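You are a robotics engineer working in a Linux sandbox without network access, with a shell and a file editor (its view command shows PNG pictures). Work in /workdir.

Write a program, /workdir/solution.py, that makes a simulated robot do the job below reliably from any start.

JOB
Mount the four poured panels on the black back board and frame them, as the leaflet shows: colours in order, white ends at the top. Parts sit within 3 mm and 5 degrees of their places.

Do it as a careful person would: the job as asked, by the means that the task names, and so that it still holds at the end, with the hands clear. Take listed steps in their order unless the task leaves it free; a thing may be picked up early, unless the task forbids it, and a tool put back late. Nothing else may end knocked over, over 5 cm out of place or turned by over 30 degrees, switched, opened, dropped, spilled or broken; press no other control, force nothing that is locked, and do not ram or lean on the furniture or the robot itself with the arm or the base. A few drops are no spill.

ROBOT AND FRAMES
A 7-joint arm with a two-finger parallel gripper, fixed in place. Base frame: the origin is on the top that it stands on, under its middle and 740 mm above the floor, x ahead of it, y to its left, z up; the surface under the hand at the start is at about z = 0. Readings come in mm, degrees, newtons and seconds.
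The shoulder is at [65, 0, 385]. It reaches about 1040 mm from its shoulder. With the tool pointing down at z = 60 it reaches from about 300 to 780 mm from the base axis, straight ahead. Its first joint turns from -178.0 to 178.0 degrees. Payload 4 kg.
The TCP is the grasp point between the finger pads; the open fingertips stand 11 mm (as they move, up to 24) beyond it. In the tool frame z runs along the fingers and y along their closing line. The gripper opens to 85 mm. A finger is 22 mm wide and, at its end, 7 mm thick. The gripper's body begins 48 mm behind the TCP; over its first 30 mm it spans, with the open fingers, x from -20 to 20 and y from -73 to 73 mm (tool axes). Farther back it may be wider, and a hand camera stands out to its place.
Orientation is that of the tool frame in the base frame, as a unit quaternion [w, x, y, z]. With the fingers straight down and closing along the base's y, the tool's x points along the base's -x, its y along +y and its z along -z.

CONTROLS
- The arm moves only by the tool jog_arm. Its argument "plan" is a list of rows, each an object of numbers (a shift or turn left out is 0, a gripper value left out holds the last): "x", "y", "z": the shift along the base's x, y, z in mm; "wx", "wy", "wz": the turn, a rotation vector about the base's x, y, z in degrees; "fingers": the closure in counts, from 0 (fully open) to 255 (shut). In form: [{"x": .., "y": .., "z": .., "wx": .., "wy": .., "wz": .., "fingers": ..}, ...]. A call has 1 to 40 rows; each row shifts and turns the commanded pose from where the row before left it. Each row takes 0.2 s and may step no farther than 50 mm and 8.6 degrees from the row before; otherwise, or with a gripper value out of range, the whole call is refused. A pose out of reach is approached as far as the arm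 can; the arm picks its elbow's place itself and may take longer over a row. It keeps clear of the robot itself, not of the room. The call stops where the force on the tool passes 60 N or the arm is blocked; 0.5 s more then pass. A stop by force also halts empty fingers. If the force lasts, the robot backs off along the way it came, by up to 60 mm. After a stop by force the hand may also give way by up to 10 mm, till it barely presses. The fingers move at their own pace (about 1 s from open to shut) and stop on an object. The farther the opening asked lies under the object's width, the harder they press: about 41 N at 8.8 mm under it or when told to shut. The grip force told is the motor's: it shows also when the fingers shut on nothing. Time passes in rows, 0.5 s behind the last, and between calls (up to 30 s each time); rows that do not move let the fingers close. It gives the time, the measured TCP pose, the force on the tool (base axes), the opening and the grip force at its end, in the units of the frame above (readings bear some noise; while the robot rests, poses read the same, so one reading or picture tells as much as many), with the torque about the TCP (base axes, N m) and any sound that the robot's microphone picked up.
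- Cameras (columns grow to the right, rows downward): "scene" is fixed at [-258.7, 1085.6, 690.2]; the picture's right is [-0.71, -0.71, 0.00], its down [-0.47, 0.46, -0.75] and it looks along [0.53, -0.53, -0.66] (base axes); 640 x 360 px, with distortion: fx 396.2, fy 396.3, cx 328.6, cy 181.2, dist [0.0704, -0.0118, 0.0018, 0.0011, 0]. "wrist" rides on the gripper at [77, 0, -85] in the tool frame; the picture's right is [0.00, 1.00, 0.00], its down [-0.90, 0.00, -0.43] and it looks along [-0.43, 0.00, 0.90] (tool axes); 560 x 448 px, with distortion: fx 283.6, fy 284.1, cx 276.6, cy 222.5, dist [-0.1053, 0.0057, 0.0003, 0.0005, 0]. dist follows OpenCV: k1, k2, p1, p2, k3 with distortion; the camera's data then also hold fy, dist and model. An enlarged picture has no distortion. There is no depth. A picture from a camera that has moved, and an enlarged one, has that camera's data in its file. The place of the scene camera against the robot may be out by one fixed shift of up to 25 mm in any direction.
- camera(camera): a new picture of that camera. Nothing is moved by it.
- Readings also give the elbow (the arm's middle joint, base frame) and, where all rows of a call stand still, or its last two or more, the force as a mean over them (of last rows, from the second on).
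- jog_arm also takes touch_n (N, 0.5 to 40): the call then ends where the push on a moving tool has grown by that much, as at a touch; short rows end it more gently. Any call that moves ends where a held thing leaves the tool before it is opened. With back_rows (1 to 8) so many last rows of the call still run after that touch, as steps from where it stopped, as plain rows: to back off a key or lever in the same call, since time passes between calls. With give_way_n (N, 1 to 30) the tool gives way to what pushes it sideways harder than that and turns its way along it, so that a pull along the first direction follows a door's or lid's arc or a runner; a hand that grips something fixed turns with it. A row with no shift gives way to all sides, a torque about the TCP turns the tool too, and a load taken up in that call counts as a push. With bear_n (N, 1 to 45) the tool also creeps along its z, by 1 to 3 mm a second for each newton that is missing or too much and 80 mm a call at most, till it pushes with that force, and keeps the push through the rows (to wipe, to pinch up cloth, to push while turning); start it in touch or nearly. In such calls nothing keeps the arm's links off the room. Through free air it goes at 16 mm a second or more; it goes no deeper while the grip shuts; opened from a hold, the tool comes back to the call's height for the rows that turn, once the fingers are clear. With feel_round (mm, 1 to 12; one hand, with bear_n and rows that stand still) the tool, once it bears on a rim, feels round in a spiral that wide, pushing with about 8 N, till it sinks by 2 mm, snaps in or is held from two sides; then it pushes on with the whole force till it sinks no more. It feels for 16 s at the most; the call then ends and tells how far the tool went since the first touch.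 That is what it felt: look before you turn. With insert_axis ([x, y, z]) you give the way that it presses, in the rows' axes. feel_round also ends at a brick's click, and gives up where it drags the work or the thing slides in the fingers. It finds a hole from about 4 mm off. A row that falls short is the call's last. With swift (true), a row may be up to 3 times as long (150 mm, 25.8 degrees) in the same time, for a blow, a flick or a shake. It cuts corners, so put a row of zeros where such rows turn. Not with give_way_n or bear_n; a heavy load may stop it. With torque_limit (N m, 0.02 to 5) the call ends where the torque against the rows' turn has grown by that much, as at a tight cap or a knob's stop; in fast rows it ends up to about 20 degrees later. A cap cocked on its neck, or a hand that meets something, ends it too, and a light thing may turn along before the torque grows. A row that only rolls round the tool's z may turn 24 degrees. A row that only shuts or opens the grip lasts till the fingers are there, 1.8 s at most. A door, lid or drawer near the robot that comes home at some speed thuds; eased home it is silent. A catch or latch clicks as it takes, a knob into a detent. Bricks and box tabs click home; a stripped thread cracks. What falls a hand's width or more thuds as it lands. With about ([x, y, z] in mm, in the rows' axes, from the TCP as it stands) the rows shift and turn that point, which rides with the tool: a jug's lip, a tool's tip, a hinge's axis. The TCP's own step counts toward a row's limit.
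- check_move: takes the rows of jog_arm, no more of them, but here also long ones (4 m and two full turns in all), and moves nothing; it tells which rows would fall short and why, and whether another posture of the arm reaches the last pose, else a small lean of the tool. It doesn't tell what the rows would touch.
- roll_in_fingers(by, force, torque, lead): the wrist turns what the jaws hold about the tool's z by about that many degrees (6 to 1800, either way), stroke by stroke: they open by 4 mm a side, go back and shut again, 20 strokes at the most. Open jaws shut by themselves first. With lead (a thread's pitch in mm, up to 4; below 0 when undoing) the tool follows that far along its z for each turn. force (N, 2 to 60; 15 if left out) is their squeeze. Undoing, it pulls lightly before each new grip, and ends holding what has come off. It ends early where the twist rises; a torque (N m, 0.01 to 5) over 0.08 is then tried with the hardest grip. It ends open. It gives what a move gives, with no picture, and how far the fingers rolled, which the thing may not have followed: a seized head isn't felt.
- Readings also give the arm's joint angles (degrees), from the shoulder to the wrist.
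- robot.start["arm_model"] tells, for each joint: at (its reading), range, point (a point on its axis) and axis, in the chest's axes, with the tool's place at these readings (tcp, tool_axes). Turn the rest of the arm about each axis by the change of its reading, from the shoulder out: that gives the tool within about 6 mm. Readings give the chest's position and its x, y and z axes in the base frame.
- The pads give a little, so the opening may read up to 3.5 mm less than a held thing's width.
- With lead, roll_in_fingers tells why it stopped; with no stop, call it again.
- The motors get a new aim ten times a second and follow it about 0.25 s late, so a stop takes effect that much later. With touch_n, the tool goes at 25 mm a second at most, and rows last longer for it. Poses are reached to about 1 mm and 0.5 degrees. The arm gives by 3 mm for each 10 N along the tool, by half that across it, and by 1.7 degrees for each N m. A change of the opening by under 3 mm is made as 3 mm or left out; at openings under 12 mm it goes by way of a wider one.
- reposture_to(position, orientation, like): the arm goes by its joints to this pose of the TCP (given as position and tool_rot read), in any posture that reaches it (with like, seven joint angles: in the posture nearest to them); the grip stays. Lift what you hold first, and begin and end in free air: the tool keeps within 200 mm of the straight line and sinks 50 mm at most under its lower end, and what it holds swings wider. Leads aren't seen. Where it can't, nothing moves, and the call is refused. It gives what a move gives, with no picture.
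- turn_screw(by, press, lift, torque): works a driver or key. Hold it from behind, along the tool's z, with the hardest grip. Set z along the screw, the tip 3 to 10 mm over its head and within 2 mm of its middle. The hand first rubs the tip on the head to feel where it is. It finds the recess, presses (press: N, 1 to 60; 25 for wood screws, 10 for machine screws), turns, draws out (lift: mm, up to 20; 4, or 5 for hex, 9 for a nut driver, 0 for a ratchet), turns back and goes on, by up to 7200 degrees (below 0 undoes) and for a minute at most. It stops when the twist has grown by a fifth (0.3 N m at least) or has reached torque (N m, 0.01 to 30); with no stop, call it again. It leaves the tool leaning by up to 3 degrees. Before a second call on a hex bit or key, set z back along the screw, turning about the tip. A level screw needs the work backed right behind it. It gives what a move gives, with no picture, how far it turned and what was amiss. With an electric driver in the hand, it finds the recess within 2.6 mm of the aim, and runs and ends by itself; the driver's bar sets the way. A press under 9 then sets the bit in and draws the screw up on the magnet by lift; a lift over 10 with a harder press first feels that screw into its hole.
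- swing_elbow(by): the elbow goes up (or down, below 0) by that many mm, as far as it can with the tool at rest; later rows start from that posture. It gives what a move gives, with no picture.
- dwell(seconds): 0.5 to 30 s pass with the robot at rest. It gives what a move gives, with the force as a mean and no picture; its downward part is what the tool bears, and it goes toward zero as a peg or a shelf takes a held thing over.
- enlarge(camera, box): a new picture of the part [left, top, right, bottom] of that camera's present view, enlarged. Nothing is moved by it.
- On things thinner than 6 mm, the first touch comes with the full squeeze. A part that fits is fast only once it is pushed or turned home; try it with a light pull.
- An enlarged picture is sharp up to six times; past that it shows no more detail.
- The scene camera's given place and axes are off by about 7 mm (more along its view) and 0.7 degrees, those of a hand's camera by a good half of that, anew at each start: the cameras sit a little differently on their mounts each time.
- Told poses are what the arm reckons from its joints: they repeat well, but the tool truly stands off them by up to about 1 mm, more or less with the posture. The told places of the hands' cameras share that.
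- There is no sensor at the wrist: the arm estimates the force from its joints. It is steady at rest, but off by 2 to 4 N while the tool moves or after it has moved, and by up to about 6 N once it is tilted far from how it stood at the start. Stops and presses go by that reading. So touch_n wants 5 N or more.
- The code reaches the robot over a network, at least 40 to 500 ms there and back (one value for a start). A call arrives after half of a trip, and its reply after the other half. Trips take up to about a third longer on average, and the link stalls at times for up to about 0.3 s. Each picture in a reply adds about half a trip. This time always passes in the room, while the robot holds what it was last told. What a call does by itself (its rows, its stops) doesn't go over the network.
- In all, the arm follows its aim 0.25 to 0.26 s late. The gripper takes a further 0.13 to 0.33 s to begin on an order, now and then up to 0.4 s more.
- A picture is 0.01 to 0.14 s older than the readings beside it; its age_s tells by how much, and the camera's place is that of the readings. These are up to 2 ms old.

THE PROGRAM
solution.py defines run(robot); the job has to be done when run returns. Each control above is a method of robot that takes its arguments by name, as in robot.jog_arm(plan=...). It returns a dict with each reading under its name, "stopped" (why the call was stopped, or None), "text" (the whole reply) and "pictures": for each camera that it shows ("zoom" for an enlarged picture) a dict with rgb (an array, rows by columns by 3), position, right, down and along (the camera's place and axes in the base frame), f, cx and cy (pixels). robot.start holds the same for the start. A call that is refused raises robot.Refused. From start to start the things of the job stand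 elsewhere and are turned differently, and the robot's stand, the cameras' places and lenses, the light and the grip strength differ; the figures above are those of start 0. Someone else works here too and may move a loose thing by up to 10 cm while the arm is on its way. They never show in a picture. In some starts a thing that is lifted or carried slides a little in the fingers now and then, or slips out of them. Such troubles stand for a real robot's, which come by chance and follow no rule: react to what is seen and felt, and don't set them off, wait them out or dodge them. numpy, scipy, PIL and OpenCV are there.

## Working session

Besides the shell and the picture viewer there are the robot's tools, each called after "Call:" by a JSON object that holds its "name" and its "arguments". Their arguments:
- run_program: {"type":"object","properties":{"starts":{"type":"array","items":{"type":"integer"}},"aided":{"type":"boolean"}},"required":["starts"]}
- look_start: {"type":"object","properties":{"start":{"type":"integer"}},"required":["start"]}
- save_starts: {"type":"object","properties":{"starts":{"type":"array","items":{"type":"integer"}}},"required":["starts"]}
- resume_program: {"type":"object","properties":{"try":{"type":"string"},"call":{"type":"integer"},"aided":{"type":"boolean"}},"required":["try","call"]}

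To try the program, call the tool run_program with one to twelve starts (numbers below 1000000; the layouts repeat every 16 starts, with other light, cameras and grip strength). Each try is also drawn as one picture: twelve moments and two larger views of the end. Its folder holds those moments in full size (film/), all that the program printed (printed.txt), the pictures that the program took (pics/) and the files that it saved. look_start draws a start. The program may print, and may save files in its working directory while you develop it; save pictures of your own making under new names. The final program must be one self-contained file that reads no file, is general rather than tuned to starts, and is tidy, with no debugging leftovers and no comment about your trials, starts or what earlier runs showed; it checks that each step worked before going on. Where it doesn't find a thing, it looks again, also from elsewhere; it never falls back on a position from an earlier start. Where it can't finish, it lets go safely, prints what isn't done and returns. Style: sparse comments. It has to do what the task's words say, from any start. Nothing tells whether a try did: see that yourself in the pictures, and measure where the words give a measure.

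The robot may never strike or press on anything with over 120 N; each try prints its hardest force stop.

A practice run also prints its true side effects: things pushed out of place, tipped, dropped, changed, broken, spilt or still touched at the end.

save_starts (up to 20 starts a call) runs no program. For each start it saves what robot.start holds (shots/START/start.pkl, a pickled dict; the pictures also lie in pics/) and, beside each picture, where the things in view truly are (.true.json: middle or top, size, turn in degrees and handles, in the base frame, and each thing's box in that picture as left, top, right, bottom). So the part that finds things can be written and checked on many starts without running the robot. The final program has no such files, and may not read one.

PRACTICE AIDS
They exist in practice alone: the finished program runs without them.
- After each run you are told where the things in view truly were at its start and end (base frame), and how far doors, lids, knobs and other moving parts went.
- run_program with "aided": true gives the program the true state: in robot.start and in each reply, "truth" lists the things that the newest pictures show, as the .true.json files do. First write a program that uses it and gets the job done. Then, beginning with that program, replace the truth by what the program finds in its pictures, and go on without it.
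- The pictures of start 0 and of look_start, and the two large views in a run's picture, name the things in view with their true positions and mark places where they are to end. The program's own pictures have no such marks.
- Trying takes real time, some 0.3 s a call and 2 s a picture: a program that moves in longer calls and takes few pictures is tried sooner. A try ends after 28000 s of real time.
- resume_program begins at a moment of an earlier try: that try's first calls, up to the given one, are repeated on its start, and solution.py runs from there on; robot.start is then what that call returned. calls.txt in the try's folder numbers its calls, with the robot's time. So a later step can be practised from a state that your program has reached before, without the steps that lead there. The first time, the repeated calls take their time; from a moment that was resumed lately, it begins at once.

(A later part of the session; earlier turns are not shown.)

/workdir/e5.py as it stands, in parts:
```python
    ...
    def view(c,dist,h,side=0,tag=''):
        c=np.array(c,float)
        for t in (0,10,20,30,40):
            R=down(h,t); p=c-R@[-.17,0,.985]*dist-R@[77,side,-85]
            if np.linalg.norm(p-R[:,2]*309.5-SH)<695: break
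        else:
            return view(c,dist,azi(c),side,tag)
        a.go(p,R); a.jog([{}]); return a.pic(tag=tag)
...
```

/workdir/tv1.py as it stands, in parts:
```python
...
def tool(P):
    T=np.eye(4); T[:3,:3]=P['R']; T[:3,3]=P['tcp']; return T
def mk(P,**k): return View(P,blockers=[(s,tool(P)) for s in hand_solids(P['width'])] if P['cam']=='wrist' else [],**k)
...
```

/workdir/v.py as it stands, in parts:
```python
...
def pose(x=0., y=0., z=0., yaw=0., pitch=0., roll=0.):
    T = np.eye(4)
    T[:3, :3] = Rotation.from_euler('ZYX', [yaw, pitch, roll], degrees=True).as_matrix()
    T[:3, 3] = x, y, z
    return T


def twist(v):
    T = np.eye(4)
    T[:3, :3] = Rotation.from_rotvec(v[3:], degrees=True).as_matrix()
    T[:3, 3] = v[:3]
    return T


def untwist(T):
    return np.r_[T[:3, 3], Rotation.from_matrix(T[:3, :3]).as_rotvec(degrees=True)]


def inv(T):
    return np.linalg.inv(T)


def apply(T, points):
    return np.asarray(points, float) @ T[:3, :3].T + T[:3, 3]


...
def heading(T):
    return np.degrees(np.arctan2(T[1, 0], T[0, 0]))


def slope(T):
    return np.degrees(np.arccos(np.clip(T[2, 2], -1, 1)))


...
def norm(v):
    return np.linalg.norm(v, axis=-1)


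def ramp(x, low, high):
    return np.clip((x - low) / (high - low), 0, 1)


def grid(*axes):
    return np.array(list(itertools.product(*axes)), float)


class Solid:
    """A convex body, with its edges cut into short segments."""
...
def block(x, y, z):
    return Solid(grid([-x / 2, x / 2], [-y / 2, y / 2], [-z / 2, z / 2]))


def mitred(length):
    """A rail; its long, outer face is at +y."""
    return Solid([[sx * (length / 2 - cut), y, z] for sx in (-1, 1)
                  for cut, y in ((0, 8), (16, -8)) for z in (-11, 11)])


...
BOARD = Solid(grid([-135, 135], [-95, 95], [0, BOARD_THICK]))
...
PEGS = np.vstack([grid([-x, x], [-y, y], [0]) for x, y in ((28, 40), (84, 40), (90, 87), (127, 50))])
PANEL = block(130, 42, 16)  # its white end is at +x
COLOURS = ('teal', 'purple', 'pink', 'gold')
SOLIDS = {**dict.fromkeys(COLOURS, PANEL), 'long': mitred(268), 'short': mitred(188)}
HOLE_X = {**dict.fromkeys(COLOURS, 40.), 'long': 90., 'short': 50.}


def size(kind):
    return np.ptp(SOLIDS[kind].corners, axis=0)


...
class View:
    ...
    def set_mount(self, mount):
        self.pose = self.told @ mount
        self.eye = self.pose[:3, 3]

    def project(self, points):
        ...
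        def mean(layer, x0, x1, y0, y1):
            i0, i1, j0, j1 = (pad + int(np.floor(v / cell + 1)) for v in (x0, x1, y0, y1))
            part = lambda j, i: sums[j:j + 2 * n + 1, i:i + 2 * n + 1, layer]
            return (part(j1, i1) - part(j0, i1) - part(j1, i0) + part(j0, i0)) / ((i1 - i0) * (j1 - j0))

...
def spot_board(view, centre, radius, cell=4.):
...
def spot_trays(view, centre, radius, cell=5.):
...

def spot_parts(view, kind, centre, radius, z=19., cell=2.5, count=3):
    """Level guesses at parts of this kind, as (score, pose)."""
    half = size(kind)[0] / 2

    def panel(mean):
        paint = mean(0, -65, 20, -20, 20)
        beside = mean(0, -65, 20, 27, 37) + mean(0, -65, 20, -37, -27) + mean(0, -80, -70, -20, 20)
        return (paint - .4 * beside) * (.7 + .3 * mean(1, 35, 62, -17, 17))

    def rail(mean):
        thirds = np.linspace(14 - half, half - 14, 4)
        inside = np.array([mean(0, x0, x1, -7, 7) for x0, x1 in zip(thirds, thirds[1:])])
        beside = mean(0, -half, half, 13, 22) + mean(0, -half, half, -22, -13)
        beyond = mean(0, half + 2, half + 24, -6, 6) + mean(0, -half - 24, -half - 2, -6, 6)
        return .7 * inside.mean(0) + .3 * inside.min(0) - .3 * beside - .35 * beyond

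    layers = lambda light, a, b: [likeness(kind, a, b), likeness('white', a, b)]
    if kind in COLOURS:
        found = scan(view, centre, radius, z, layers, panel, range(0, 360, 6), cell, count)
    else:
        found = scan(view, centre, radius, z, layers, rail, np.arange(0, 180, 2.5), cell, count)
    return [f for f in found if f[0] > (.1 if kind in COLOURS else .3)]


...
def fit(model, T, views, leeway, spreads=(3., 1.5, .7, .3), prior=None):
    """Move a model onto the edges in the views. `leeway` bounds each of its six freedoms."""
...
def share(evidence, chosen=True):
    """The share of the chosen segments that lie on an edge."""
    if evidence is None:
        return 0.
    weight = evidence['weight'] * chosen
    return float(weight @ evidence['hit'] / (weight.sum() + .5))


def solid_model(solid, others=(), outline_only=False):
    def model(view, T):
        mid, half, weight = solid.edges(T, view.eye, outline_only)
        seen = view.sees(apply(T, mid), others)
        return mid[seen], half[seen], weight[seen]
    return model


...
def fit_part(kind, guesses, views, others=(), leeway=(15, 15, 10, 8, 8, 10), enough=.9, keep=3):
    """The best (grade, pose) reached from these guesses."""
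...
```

```bash
cd /workdir; cat > dr.py <<'E'
from tv1 import *
def draw(view,solid,T,s=3,ev=None,crop=None):
    im=cv2.resize(np.clip(view.rgb,0,255).astype(np.uint8),None,fx=s,fy=s,interpolation=cv2.INTER_CUBIC)
    mid,half,w=solid_model(solid)(view,T)
    for m,h in zip(mid,half):
        a,b=((view.project(apply(T,[m-h*.3,m+h*.3]))+.5)*s-.5)*16
        cv2.line(im,tuple(a.astype(int)),tuple(b.astype(int)),(0,255,0),1,cv2.LINE_AA,4)
    if crop:
        u=view.project(apply(T,solid.corners))*s; lo=np.maximum(u.min(0)-crop,0).astype(int); hi=(u.max(0)+crop).astype(int); im=im[lo[1]:hi[1],lo[0]:hi[0]]
    return im
def side(ims,name='t1.png'):
    h=max(len(i) for i in ims); cv2.imwrite(name,np.hstack([np.pad(i,((0,h-len(i)),(0,4),(0,0))) for i in ims])[...,::-1])
E
cat > tv4.py <<'E'
from dr import *
L=pickle.load(open('runs/005_start4/log.pkl','rb')); m=twist(np.array([-3.24,-.42,-1.08,.03,.24,1.07]))
ims=[]
for i,kind,G in ((3,'purple',pose(0,0,17,180,0,180)),(10,'short',pose(0,0,17,180,0,180))):
    P=L[i]; v=mk(P,mount=m); H=tool(P)
    g,T=fit_part(kind,[H@G,H@G@pose(yaw=180)],[v],leeway=(8,3,5,1,5,1)); print(g,untwist(inv(H@G)@T))
    ims.append(draw(v,SOLIDS[kind],T,3,crop=40))
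cal=pickle.load(open('cal.pkl','rb')); R=pickle.load(open('parts.pkl','rb'))
f='runs/008_start27/log.pkl'; L=pickle.load(open(f,'rb'))
for (ff,i),(kind,T) in R.items():
    if ff==f and kind in('gold',):
        for j in (i,i-1): ims.append(draw(mk(L[j],mount=cal[f][0]),SOLIDS[kind],T,4,crop=30))
side(ims)
E
python3 tv4.py
```

```text
0.7912419275413115 [ 0.44 -0.13 -1.26  0.33 -0.31 -0.53]
0.7266701362814222 [-0.52 -0.26  0.33 -0.02 -0.34 -0.73]
```

View /workdir/t1.png

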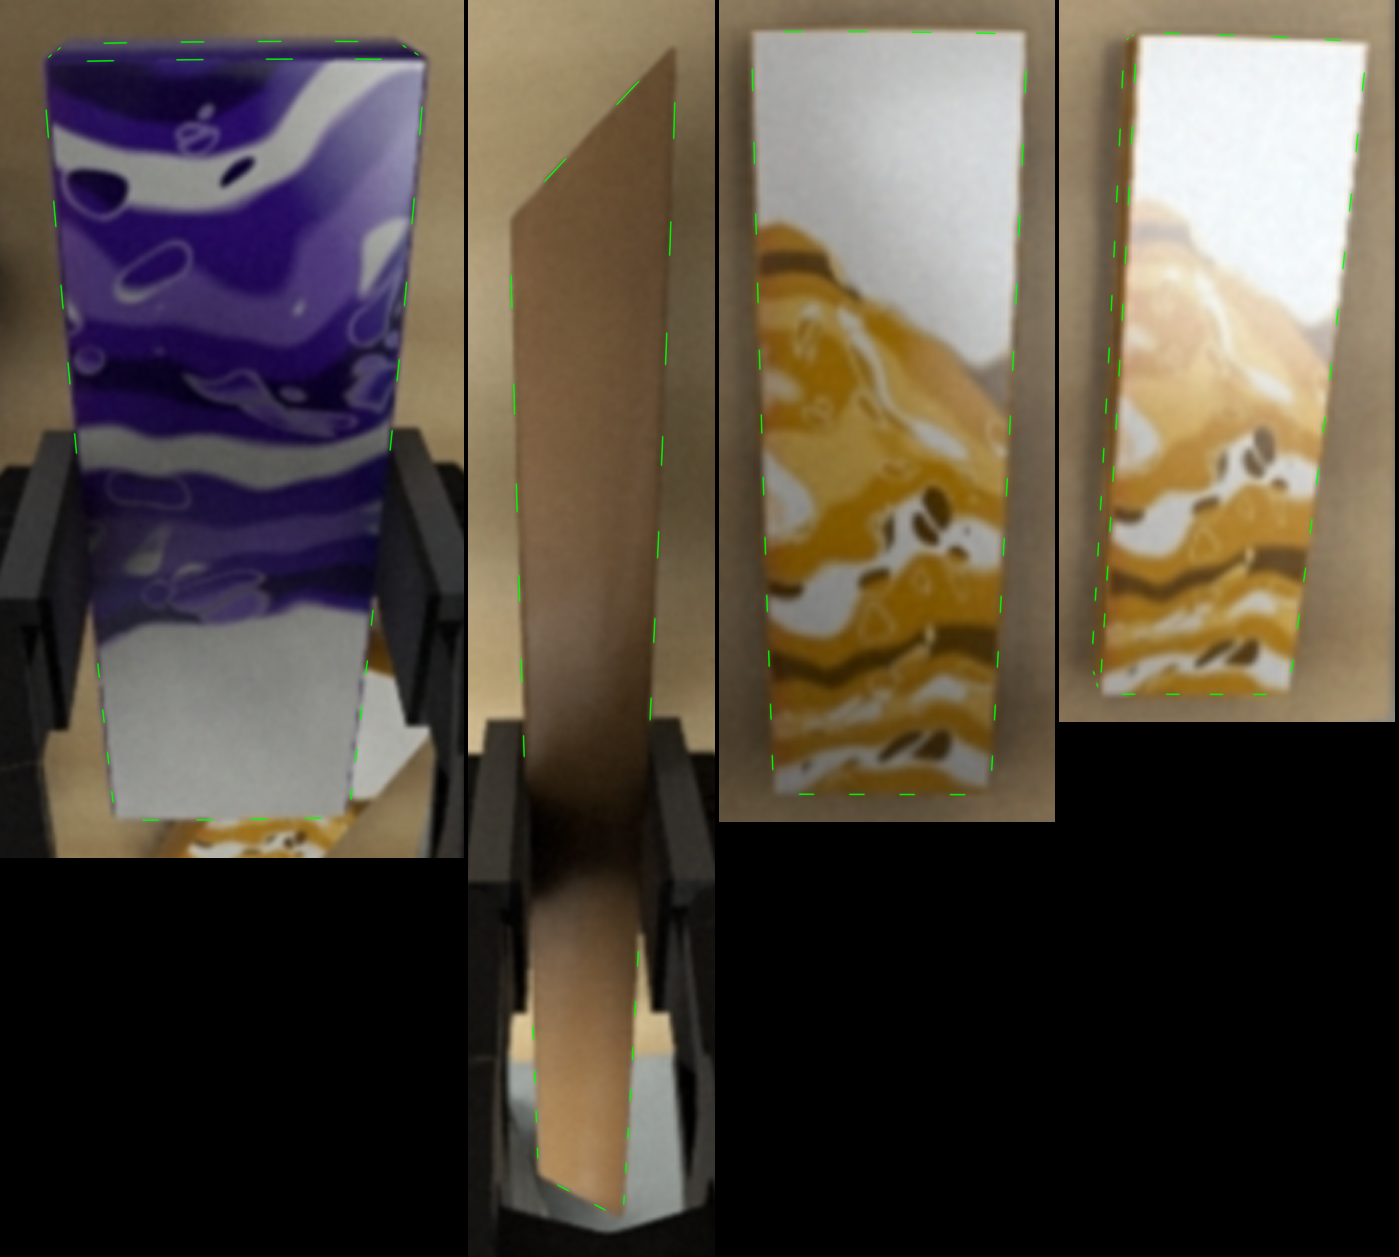

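```bash
cd /workdir; cat > tv5.py <<'E'
from dr import *
cal=pickle.load(open('cal.pkl','rb')); R=pickle.load(open('parts.pkl','rb')); out={}
for f in cal:
  L=pickle.load(open(f,'rb'))
  for (ff,i),(kind,T) in R.items():
    if ff!=f or kind=='long' or slope(T)>8: continue
    V=[mk(L[j],mount=cal[f][0]) for j in (i,i-1)]
    T=pose(*T[:2,3],9+size(kind)[2]/2,heading(T))
    T,e=fit(solid_model(SOLIDS[kind]),T,V,(3,3,.01,.01,.01,3),(1.5,.7,.5))
    d=e['direction']@T[:3,:3]; M=e['mid']; top=M[:,2]>size(kind)[2]/2-.1; end=abs(e['half'][:,0])<.9*norm(e['half'])
    J=np.c_[d[:,:2],np.radians(np.cross(M,d))[:,2],d[:,0]*np.sign(M[:,0])*end*top,d[:,1]*np.sign(M[:,1])*~end*top,d[:,2]]
    w=e['trust']*e['weight']*top
    s=np.linalg.solve(J.T*w@J+np.diag([1e-6]*5+[1e-6]),J.T*w@e['target']); s2=np.linalg.solve(J.T*w@J+np.diag([1e-6]*5+[1e6]),J.T*w@e['target'])
    out.setdefault(kind,[]).append(np.r_[s[3:],s2[3:5]])
for k,v in out.items(): print(k,'dL/2 dW/2 dz | z fixed',np.median(v,0),np.std(v,0))
E
python3 tv5.py
```

```text
teal dL/2 dW/2 dz | z fixed [-0.34 -0.26  0.27 -0.25 -0.25] [0.18 0.06 0.47 0.06 0.04]
purple dL/2 dW/2 dz | z fixed [-0.45 -0.38  0.62 -0.25 -0.32] [0.21 0.11 0.53 0.09 0.08]
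pink dL/2 dW/2 dz | z fixed [-0.34 -0.22  0.22 -0.16 -0.14] [0.27 0.15 0.77 0.11 0.1 ]
gold dL/2 dW/2 dz | z fixed [-0.54 -0.39  1.07 -0.21 -0.27] [0.21 0.08 0.77 0.05 0.03]
short dL/2 dW/2 dz | z fixed [-0.15 -0.3   1.12  0.37 -0.25] [0.29 0.08 0.62 0.11 0.08]
```

```bash
cd /workdir
python3 - <<'E'
s=open('v.py').read()
s=s.replace("PANEL = block(130, 42, 16)","PANEL = block(129.5, 41.5, 16)")
s=s.replace("for cut, y in ((0, 8), (16, -8))","for cut, y in ((0, 7.8), (15.6, -7.8))").replace("mitred(268)","mitred(268.4)").replace("mitred(188)","mitred(188.4)")
s=s.replace("""

def size(kind):""","""# The leaflet leans back from its front edge and faces +x.
LEAFLET = Solid([[x, y, z] for x, z in ((0, 0), (-135, 265), (-193, 0)) for y in (-210, 210)], step=30.)


def size(kind):""").replace("'short': 50.}\n","'short': 50.}\n")
s=s.replace('''def spot_parts(''','''def spot_leaflet(view, board):
    """The pose at which a white sheet of the leaflet's size stands out best near the board."""
    def sheet(across, up):
        return np.array([[-135 * u / 297, a, 265 * u / 297] for a in across for u in up])

    wide, high = np.linspace(-190, 190, 9), np.linspace(20, 277, 7)
    inner = np.vstack([sheet(wide, [5, 292]), sheet([-205, 205], high)])
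    outer = np.vstack([sheet(wide, [-7, 304]), sheet([-217, 217], high)])
    drawing = sheet(np.linspace(85, 175, 8), np.linspace(35, 65, 3))

    def best(candidates):
        turn = np.exp(1j * np.radians(candidates[:, 2:]))

        def tones(points):
            flat = candidates[:, :1] + 1j * candidates[:, 1:2] + turn * (points[:, 0] + 1j * points[:, 1])
            return view.tones(np.dstack([flat.real, flat.imag, 0 * flat.real + points[:, 2]]))

        light, a, b = tones(inner)
        value = np.clip(light - tones(outer)[0], -.2, .25).mean(1) - .3 * ramp(np.hypot(a, b), .15, .3).mean(1)
        value += .1 * ramp(np.hypot(*tones(drawing)[1:]), .15, .4).mean(1)
        return value.max(), candidates[value.argmax()]

    steps = np.arange(-440, 441, 10)
    places = grid(steps, steps)
    found = []
    for yaw in range(0, 360, 4):
        behind = -places @ pose(yaw=yaw)[:2, 0]
        near = places[(behind > 60) & (behind < 380) & (abs(places @ pose(yaw=yaw)[:2, 1]) < 260)] + board[:2, 3]
        if (view.eye[:2] - near.mean(0)) @ pose(yaw=yaw)[:2, 0] > 0:
            found.append(best(np.c_[near, np.full(len(near), yaw)]))
    fine = grid(range(-12, 13, 3), range(-12, 13, 3), range(-4, 5))
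    value, (x, y, yaw) = max((best(at + fine) for _, at in sorted(found, key=lambda f: -f[0])[:6]), key=lambda f: f[0])
    return value, pose(x, y, 0, yaw)


def spot_parts(''')
open('v.py','w').write(s)
E
cat > tv6.py <<'E'
from dr import *
import json
cases=[]
for s in range(16):
    d=pickle.load(open(f'shots/{s}/start.pkl','rb')); tr=[t for c in('scene','wrist') for t in json.load(open(f'shots/{s}/pics/000_{c}.true.json'))['things']]
    cases.append((s,dict(d['pictures']['scene'],cam='scene'),tr))
for f in sorted(glob.glob('runs/008_*/log.pkl')):
    L=pickle.load(open(f,'rb')); cases.append((int(f[14:16]),L[0],[t for P in L for t in P['truth']]))
ims=[]
for s,P,tr in cases:
    v=mk(P); t0=time.time(); b=[t for t in tr if 'black' in t['name']][0]; Tb=pose(*b['centre'][:2],0,b['yaw'])
    c=spot_board(v,(400,330),520,5.)
    U,e=fit(solid_model(BOARD,outline_only=True),c[0],[v],[20,20,.01,.01,.01,10],(8,5,3,2))
    d=Tb[:3,3]-U[:3,3]; v.set_mount(inv(v.told)@pose(d[0],d[1])@v.told)
    l,a,bb=v.tones(apply(Tb,grid(range(-110,111,10),range(-70,71,10),[11]))); v.grey=(np.median(a),np.median(bb))
    val,Lf=spot_leaflet(v,Tb); t1=time.time()
    lt=[t for t in tr if 'leaflet' in t['name']]
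    le=untwist(inv(pose(*lt[0]['centre'][:2],0,lt[0]['yaw']-90)@pose(96.5))@Lf)[[0,1,5]].round() if lt else None
    tt=spot_trays(v,Tb[:2,3],560); te=[]
    for T in tt:
        k=[t for t in tr if t['name'] in('rail board','panel board')]; k=[t for t in k if norm(T[:2,3]-t['centre'][:2])<150]
        te.append((*(T[:2,3]-k[0]['centre'][:2]).round(),round((heading(T)-k[0]['yaw'])%180-90)) if k else '?')
    print(s,d[:2].round(),round(share(e),2),'leaf',round(val,2),le,'trays',np.array([x if x!='?' else (np.nan,)*3 for x in te]).ravel(),'%.1f %.1f'%(t1-t0,time.time()-t1))
    if s in(3,7,11,13): ims.append(draw(v,LEAFLET,Lf,2,crop=20))
side(ims)
E
python3 tv6.py
```

```text
0 [7. 9.] 0.83 leaf 0.33 None trays [nan nan nan  7. -6.  0.] 0.5 0.1
1 [-283.  607.] 0.36 leaf 0.12 None trays [] 0.5 0.1
2 [ 1. -9.] 0.92 leaf 0.32 [-11.  -0.   0.] trays [-0.  3.  0.  3. -0.  3.] 0.6 0.1
3 [12. 16.] 0.97 leaf 0.31 [-14.  -7.  -0.] trays [-2.  1.  2.  0. -5.  0.] 0.6 0.1
4 [15. 15.] 0.95 leaf 0.23 [-8.  1.  0.] trays [nan nan nan nan nan nan] 0.7 0.1
5 [ 9. 19.] 0.79 leaf 0.19 [-21.   9.  -4.] trays [nan nan nan -3. 10. -2.] 0.7 0.1
6 [23. 14.] 0.97 leaf 0.28 [-19.  -6.  -1.] trays [-1. -6.  0. nan nan nan] 0.7 0.1
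7 [-368.  493.] 0.45 leaf 0.09 [-10. 233.  38.] trays [nan nan nan] 0.5 0.1
8 [-511.  349.] 0.46 leaf 0.1 [193. 342. -34.] trays [nan nan nan] 0.5 0.1
9 [-280.  525.] 0.53 leaf 0.1 [325. 327. -53.] trays [nan nan nan] 0.5 0.1
10 [-2. 16.] 0.98 leaf 0.3 None trays [-1. -2. -1. nan nan nan] 0.6 0.1
11 [-13.  26.] 0.96 leaf 0.25 [-14.   5.  -1.] trays [nan nan nan nan nan nan] 0.6 0.2
12 [-16. -15.] 0.85 leaf 0.31 [-6.  6. -2.] trays [nan nan nan -1.  1. -2.] 0.8 0.2
13 [-35.  -3.] 0.75 leaf 0.19 [-20.   9.  -2.] trays [ nan  nan  nan -11.  -5.   2.] 0.8 0.2
14 [-2. 19.] 0.96 leaf 0.21 [-12.   6.  -0.] trays [  5. -12.   0.  nan  nan  nan] 0.8 0.2
15 [ 2. -2.] 0.98 leaf 0.27 [-18.  -2.   0.] trays [ 0.  2.  0. -4.  2.  0.] 0.7 0.2
16 [-11.  32.] 0.92 leaf 0.24 [-25.  -8.  -4.] trays [  8.  13.   1.  -3. -21.   0.] 0.7 0.2
17 [17. -3.] 0.89 leaf 0.32 [-7.  4. -1.] trays [-9. -5.  0.  6. -4.  1.] 0.8 0.2
18 [ 2. 29.] 0.97 leaf 0.31 [-9. -3.  0.] trays [ 3. -1.  0.  4. -8.  0.] 0.8 0.2
19 [ 9. -5.] 0.98 leaf 0.32 [-14.   0.   0.] trays [-2.  6.  2.  0. -5.  0.] 0.7 0.1
20 [ 9. -4.] 0.84 leaf 0.3 [-4.  3. -1.] trays [-2. 10.  0.  5.  1.  1.] 0.7 0.2
22 [ 5. -8.] 0.91 leaf 0.31 [-7. -1. -0.] trays [-2.  1.  0. -2. -2.  3.] 0.7 0.2
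26 [-23.  -3.] 0.92 leaf 0.31 [-10.  -1.  -0.] trays [ 4.  3. -1. -1. -5.  0.] 0.8 0.2
27 [-14. -12.] 0.98 leaf 0.21 [-4.  6.  1.] trays [ 3. -1.  2. -1.  4. -3.] 0.7 0.1
```

View /workdir/t1.png

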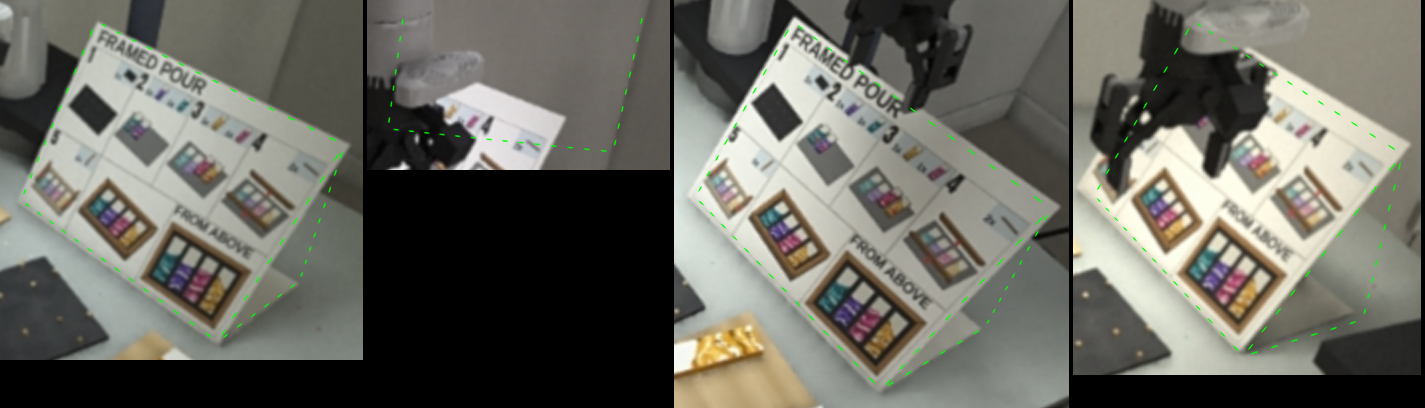

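```bash
cd /workdir; ls; wc v.py lib0.py
```

```text
ba.py
ba4.pkl
cal.pkl
dr.py
e1.py
e2.py
e3.py
e4.py
e5.py
lib0.py
m_scene.png
m_wrist.png
parts.pkl
pics
runs
shots
solution.py
st.py
start0
t1.png
t2.png
tab.py
tv1.py
tv2.py
tv3.py
tv4.py
tv5.py
tv6.py
v.py
  579  3579 26033 v.py
   54   185  3287 lib0.py
  633  3764 29320 total
```

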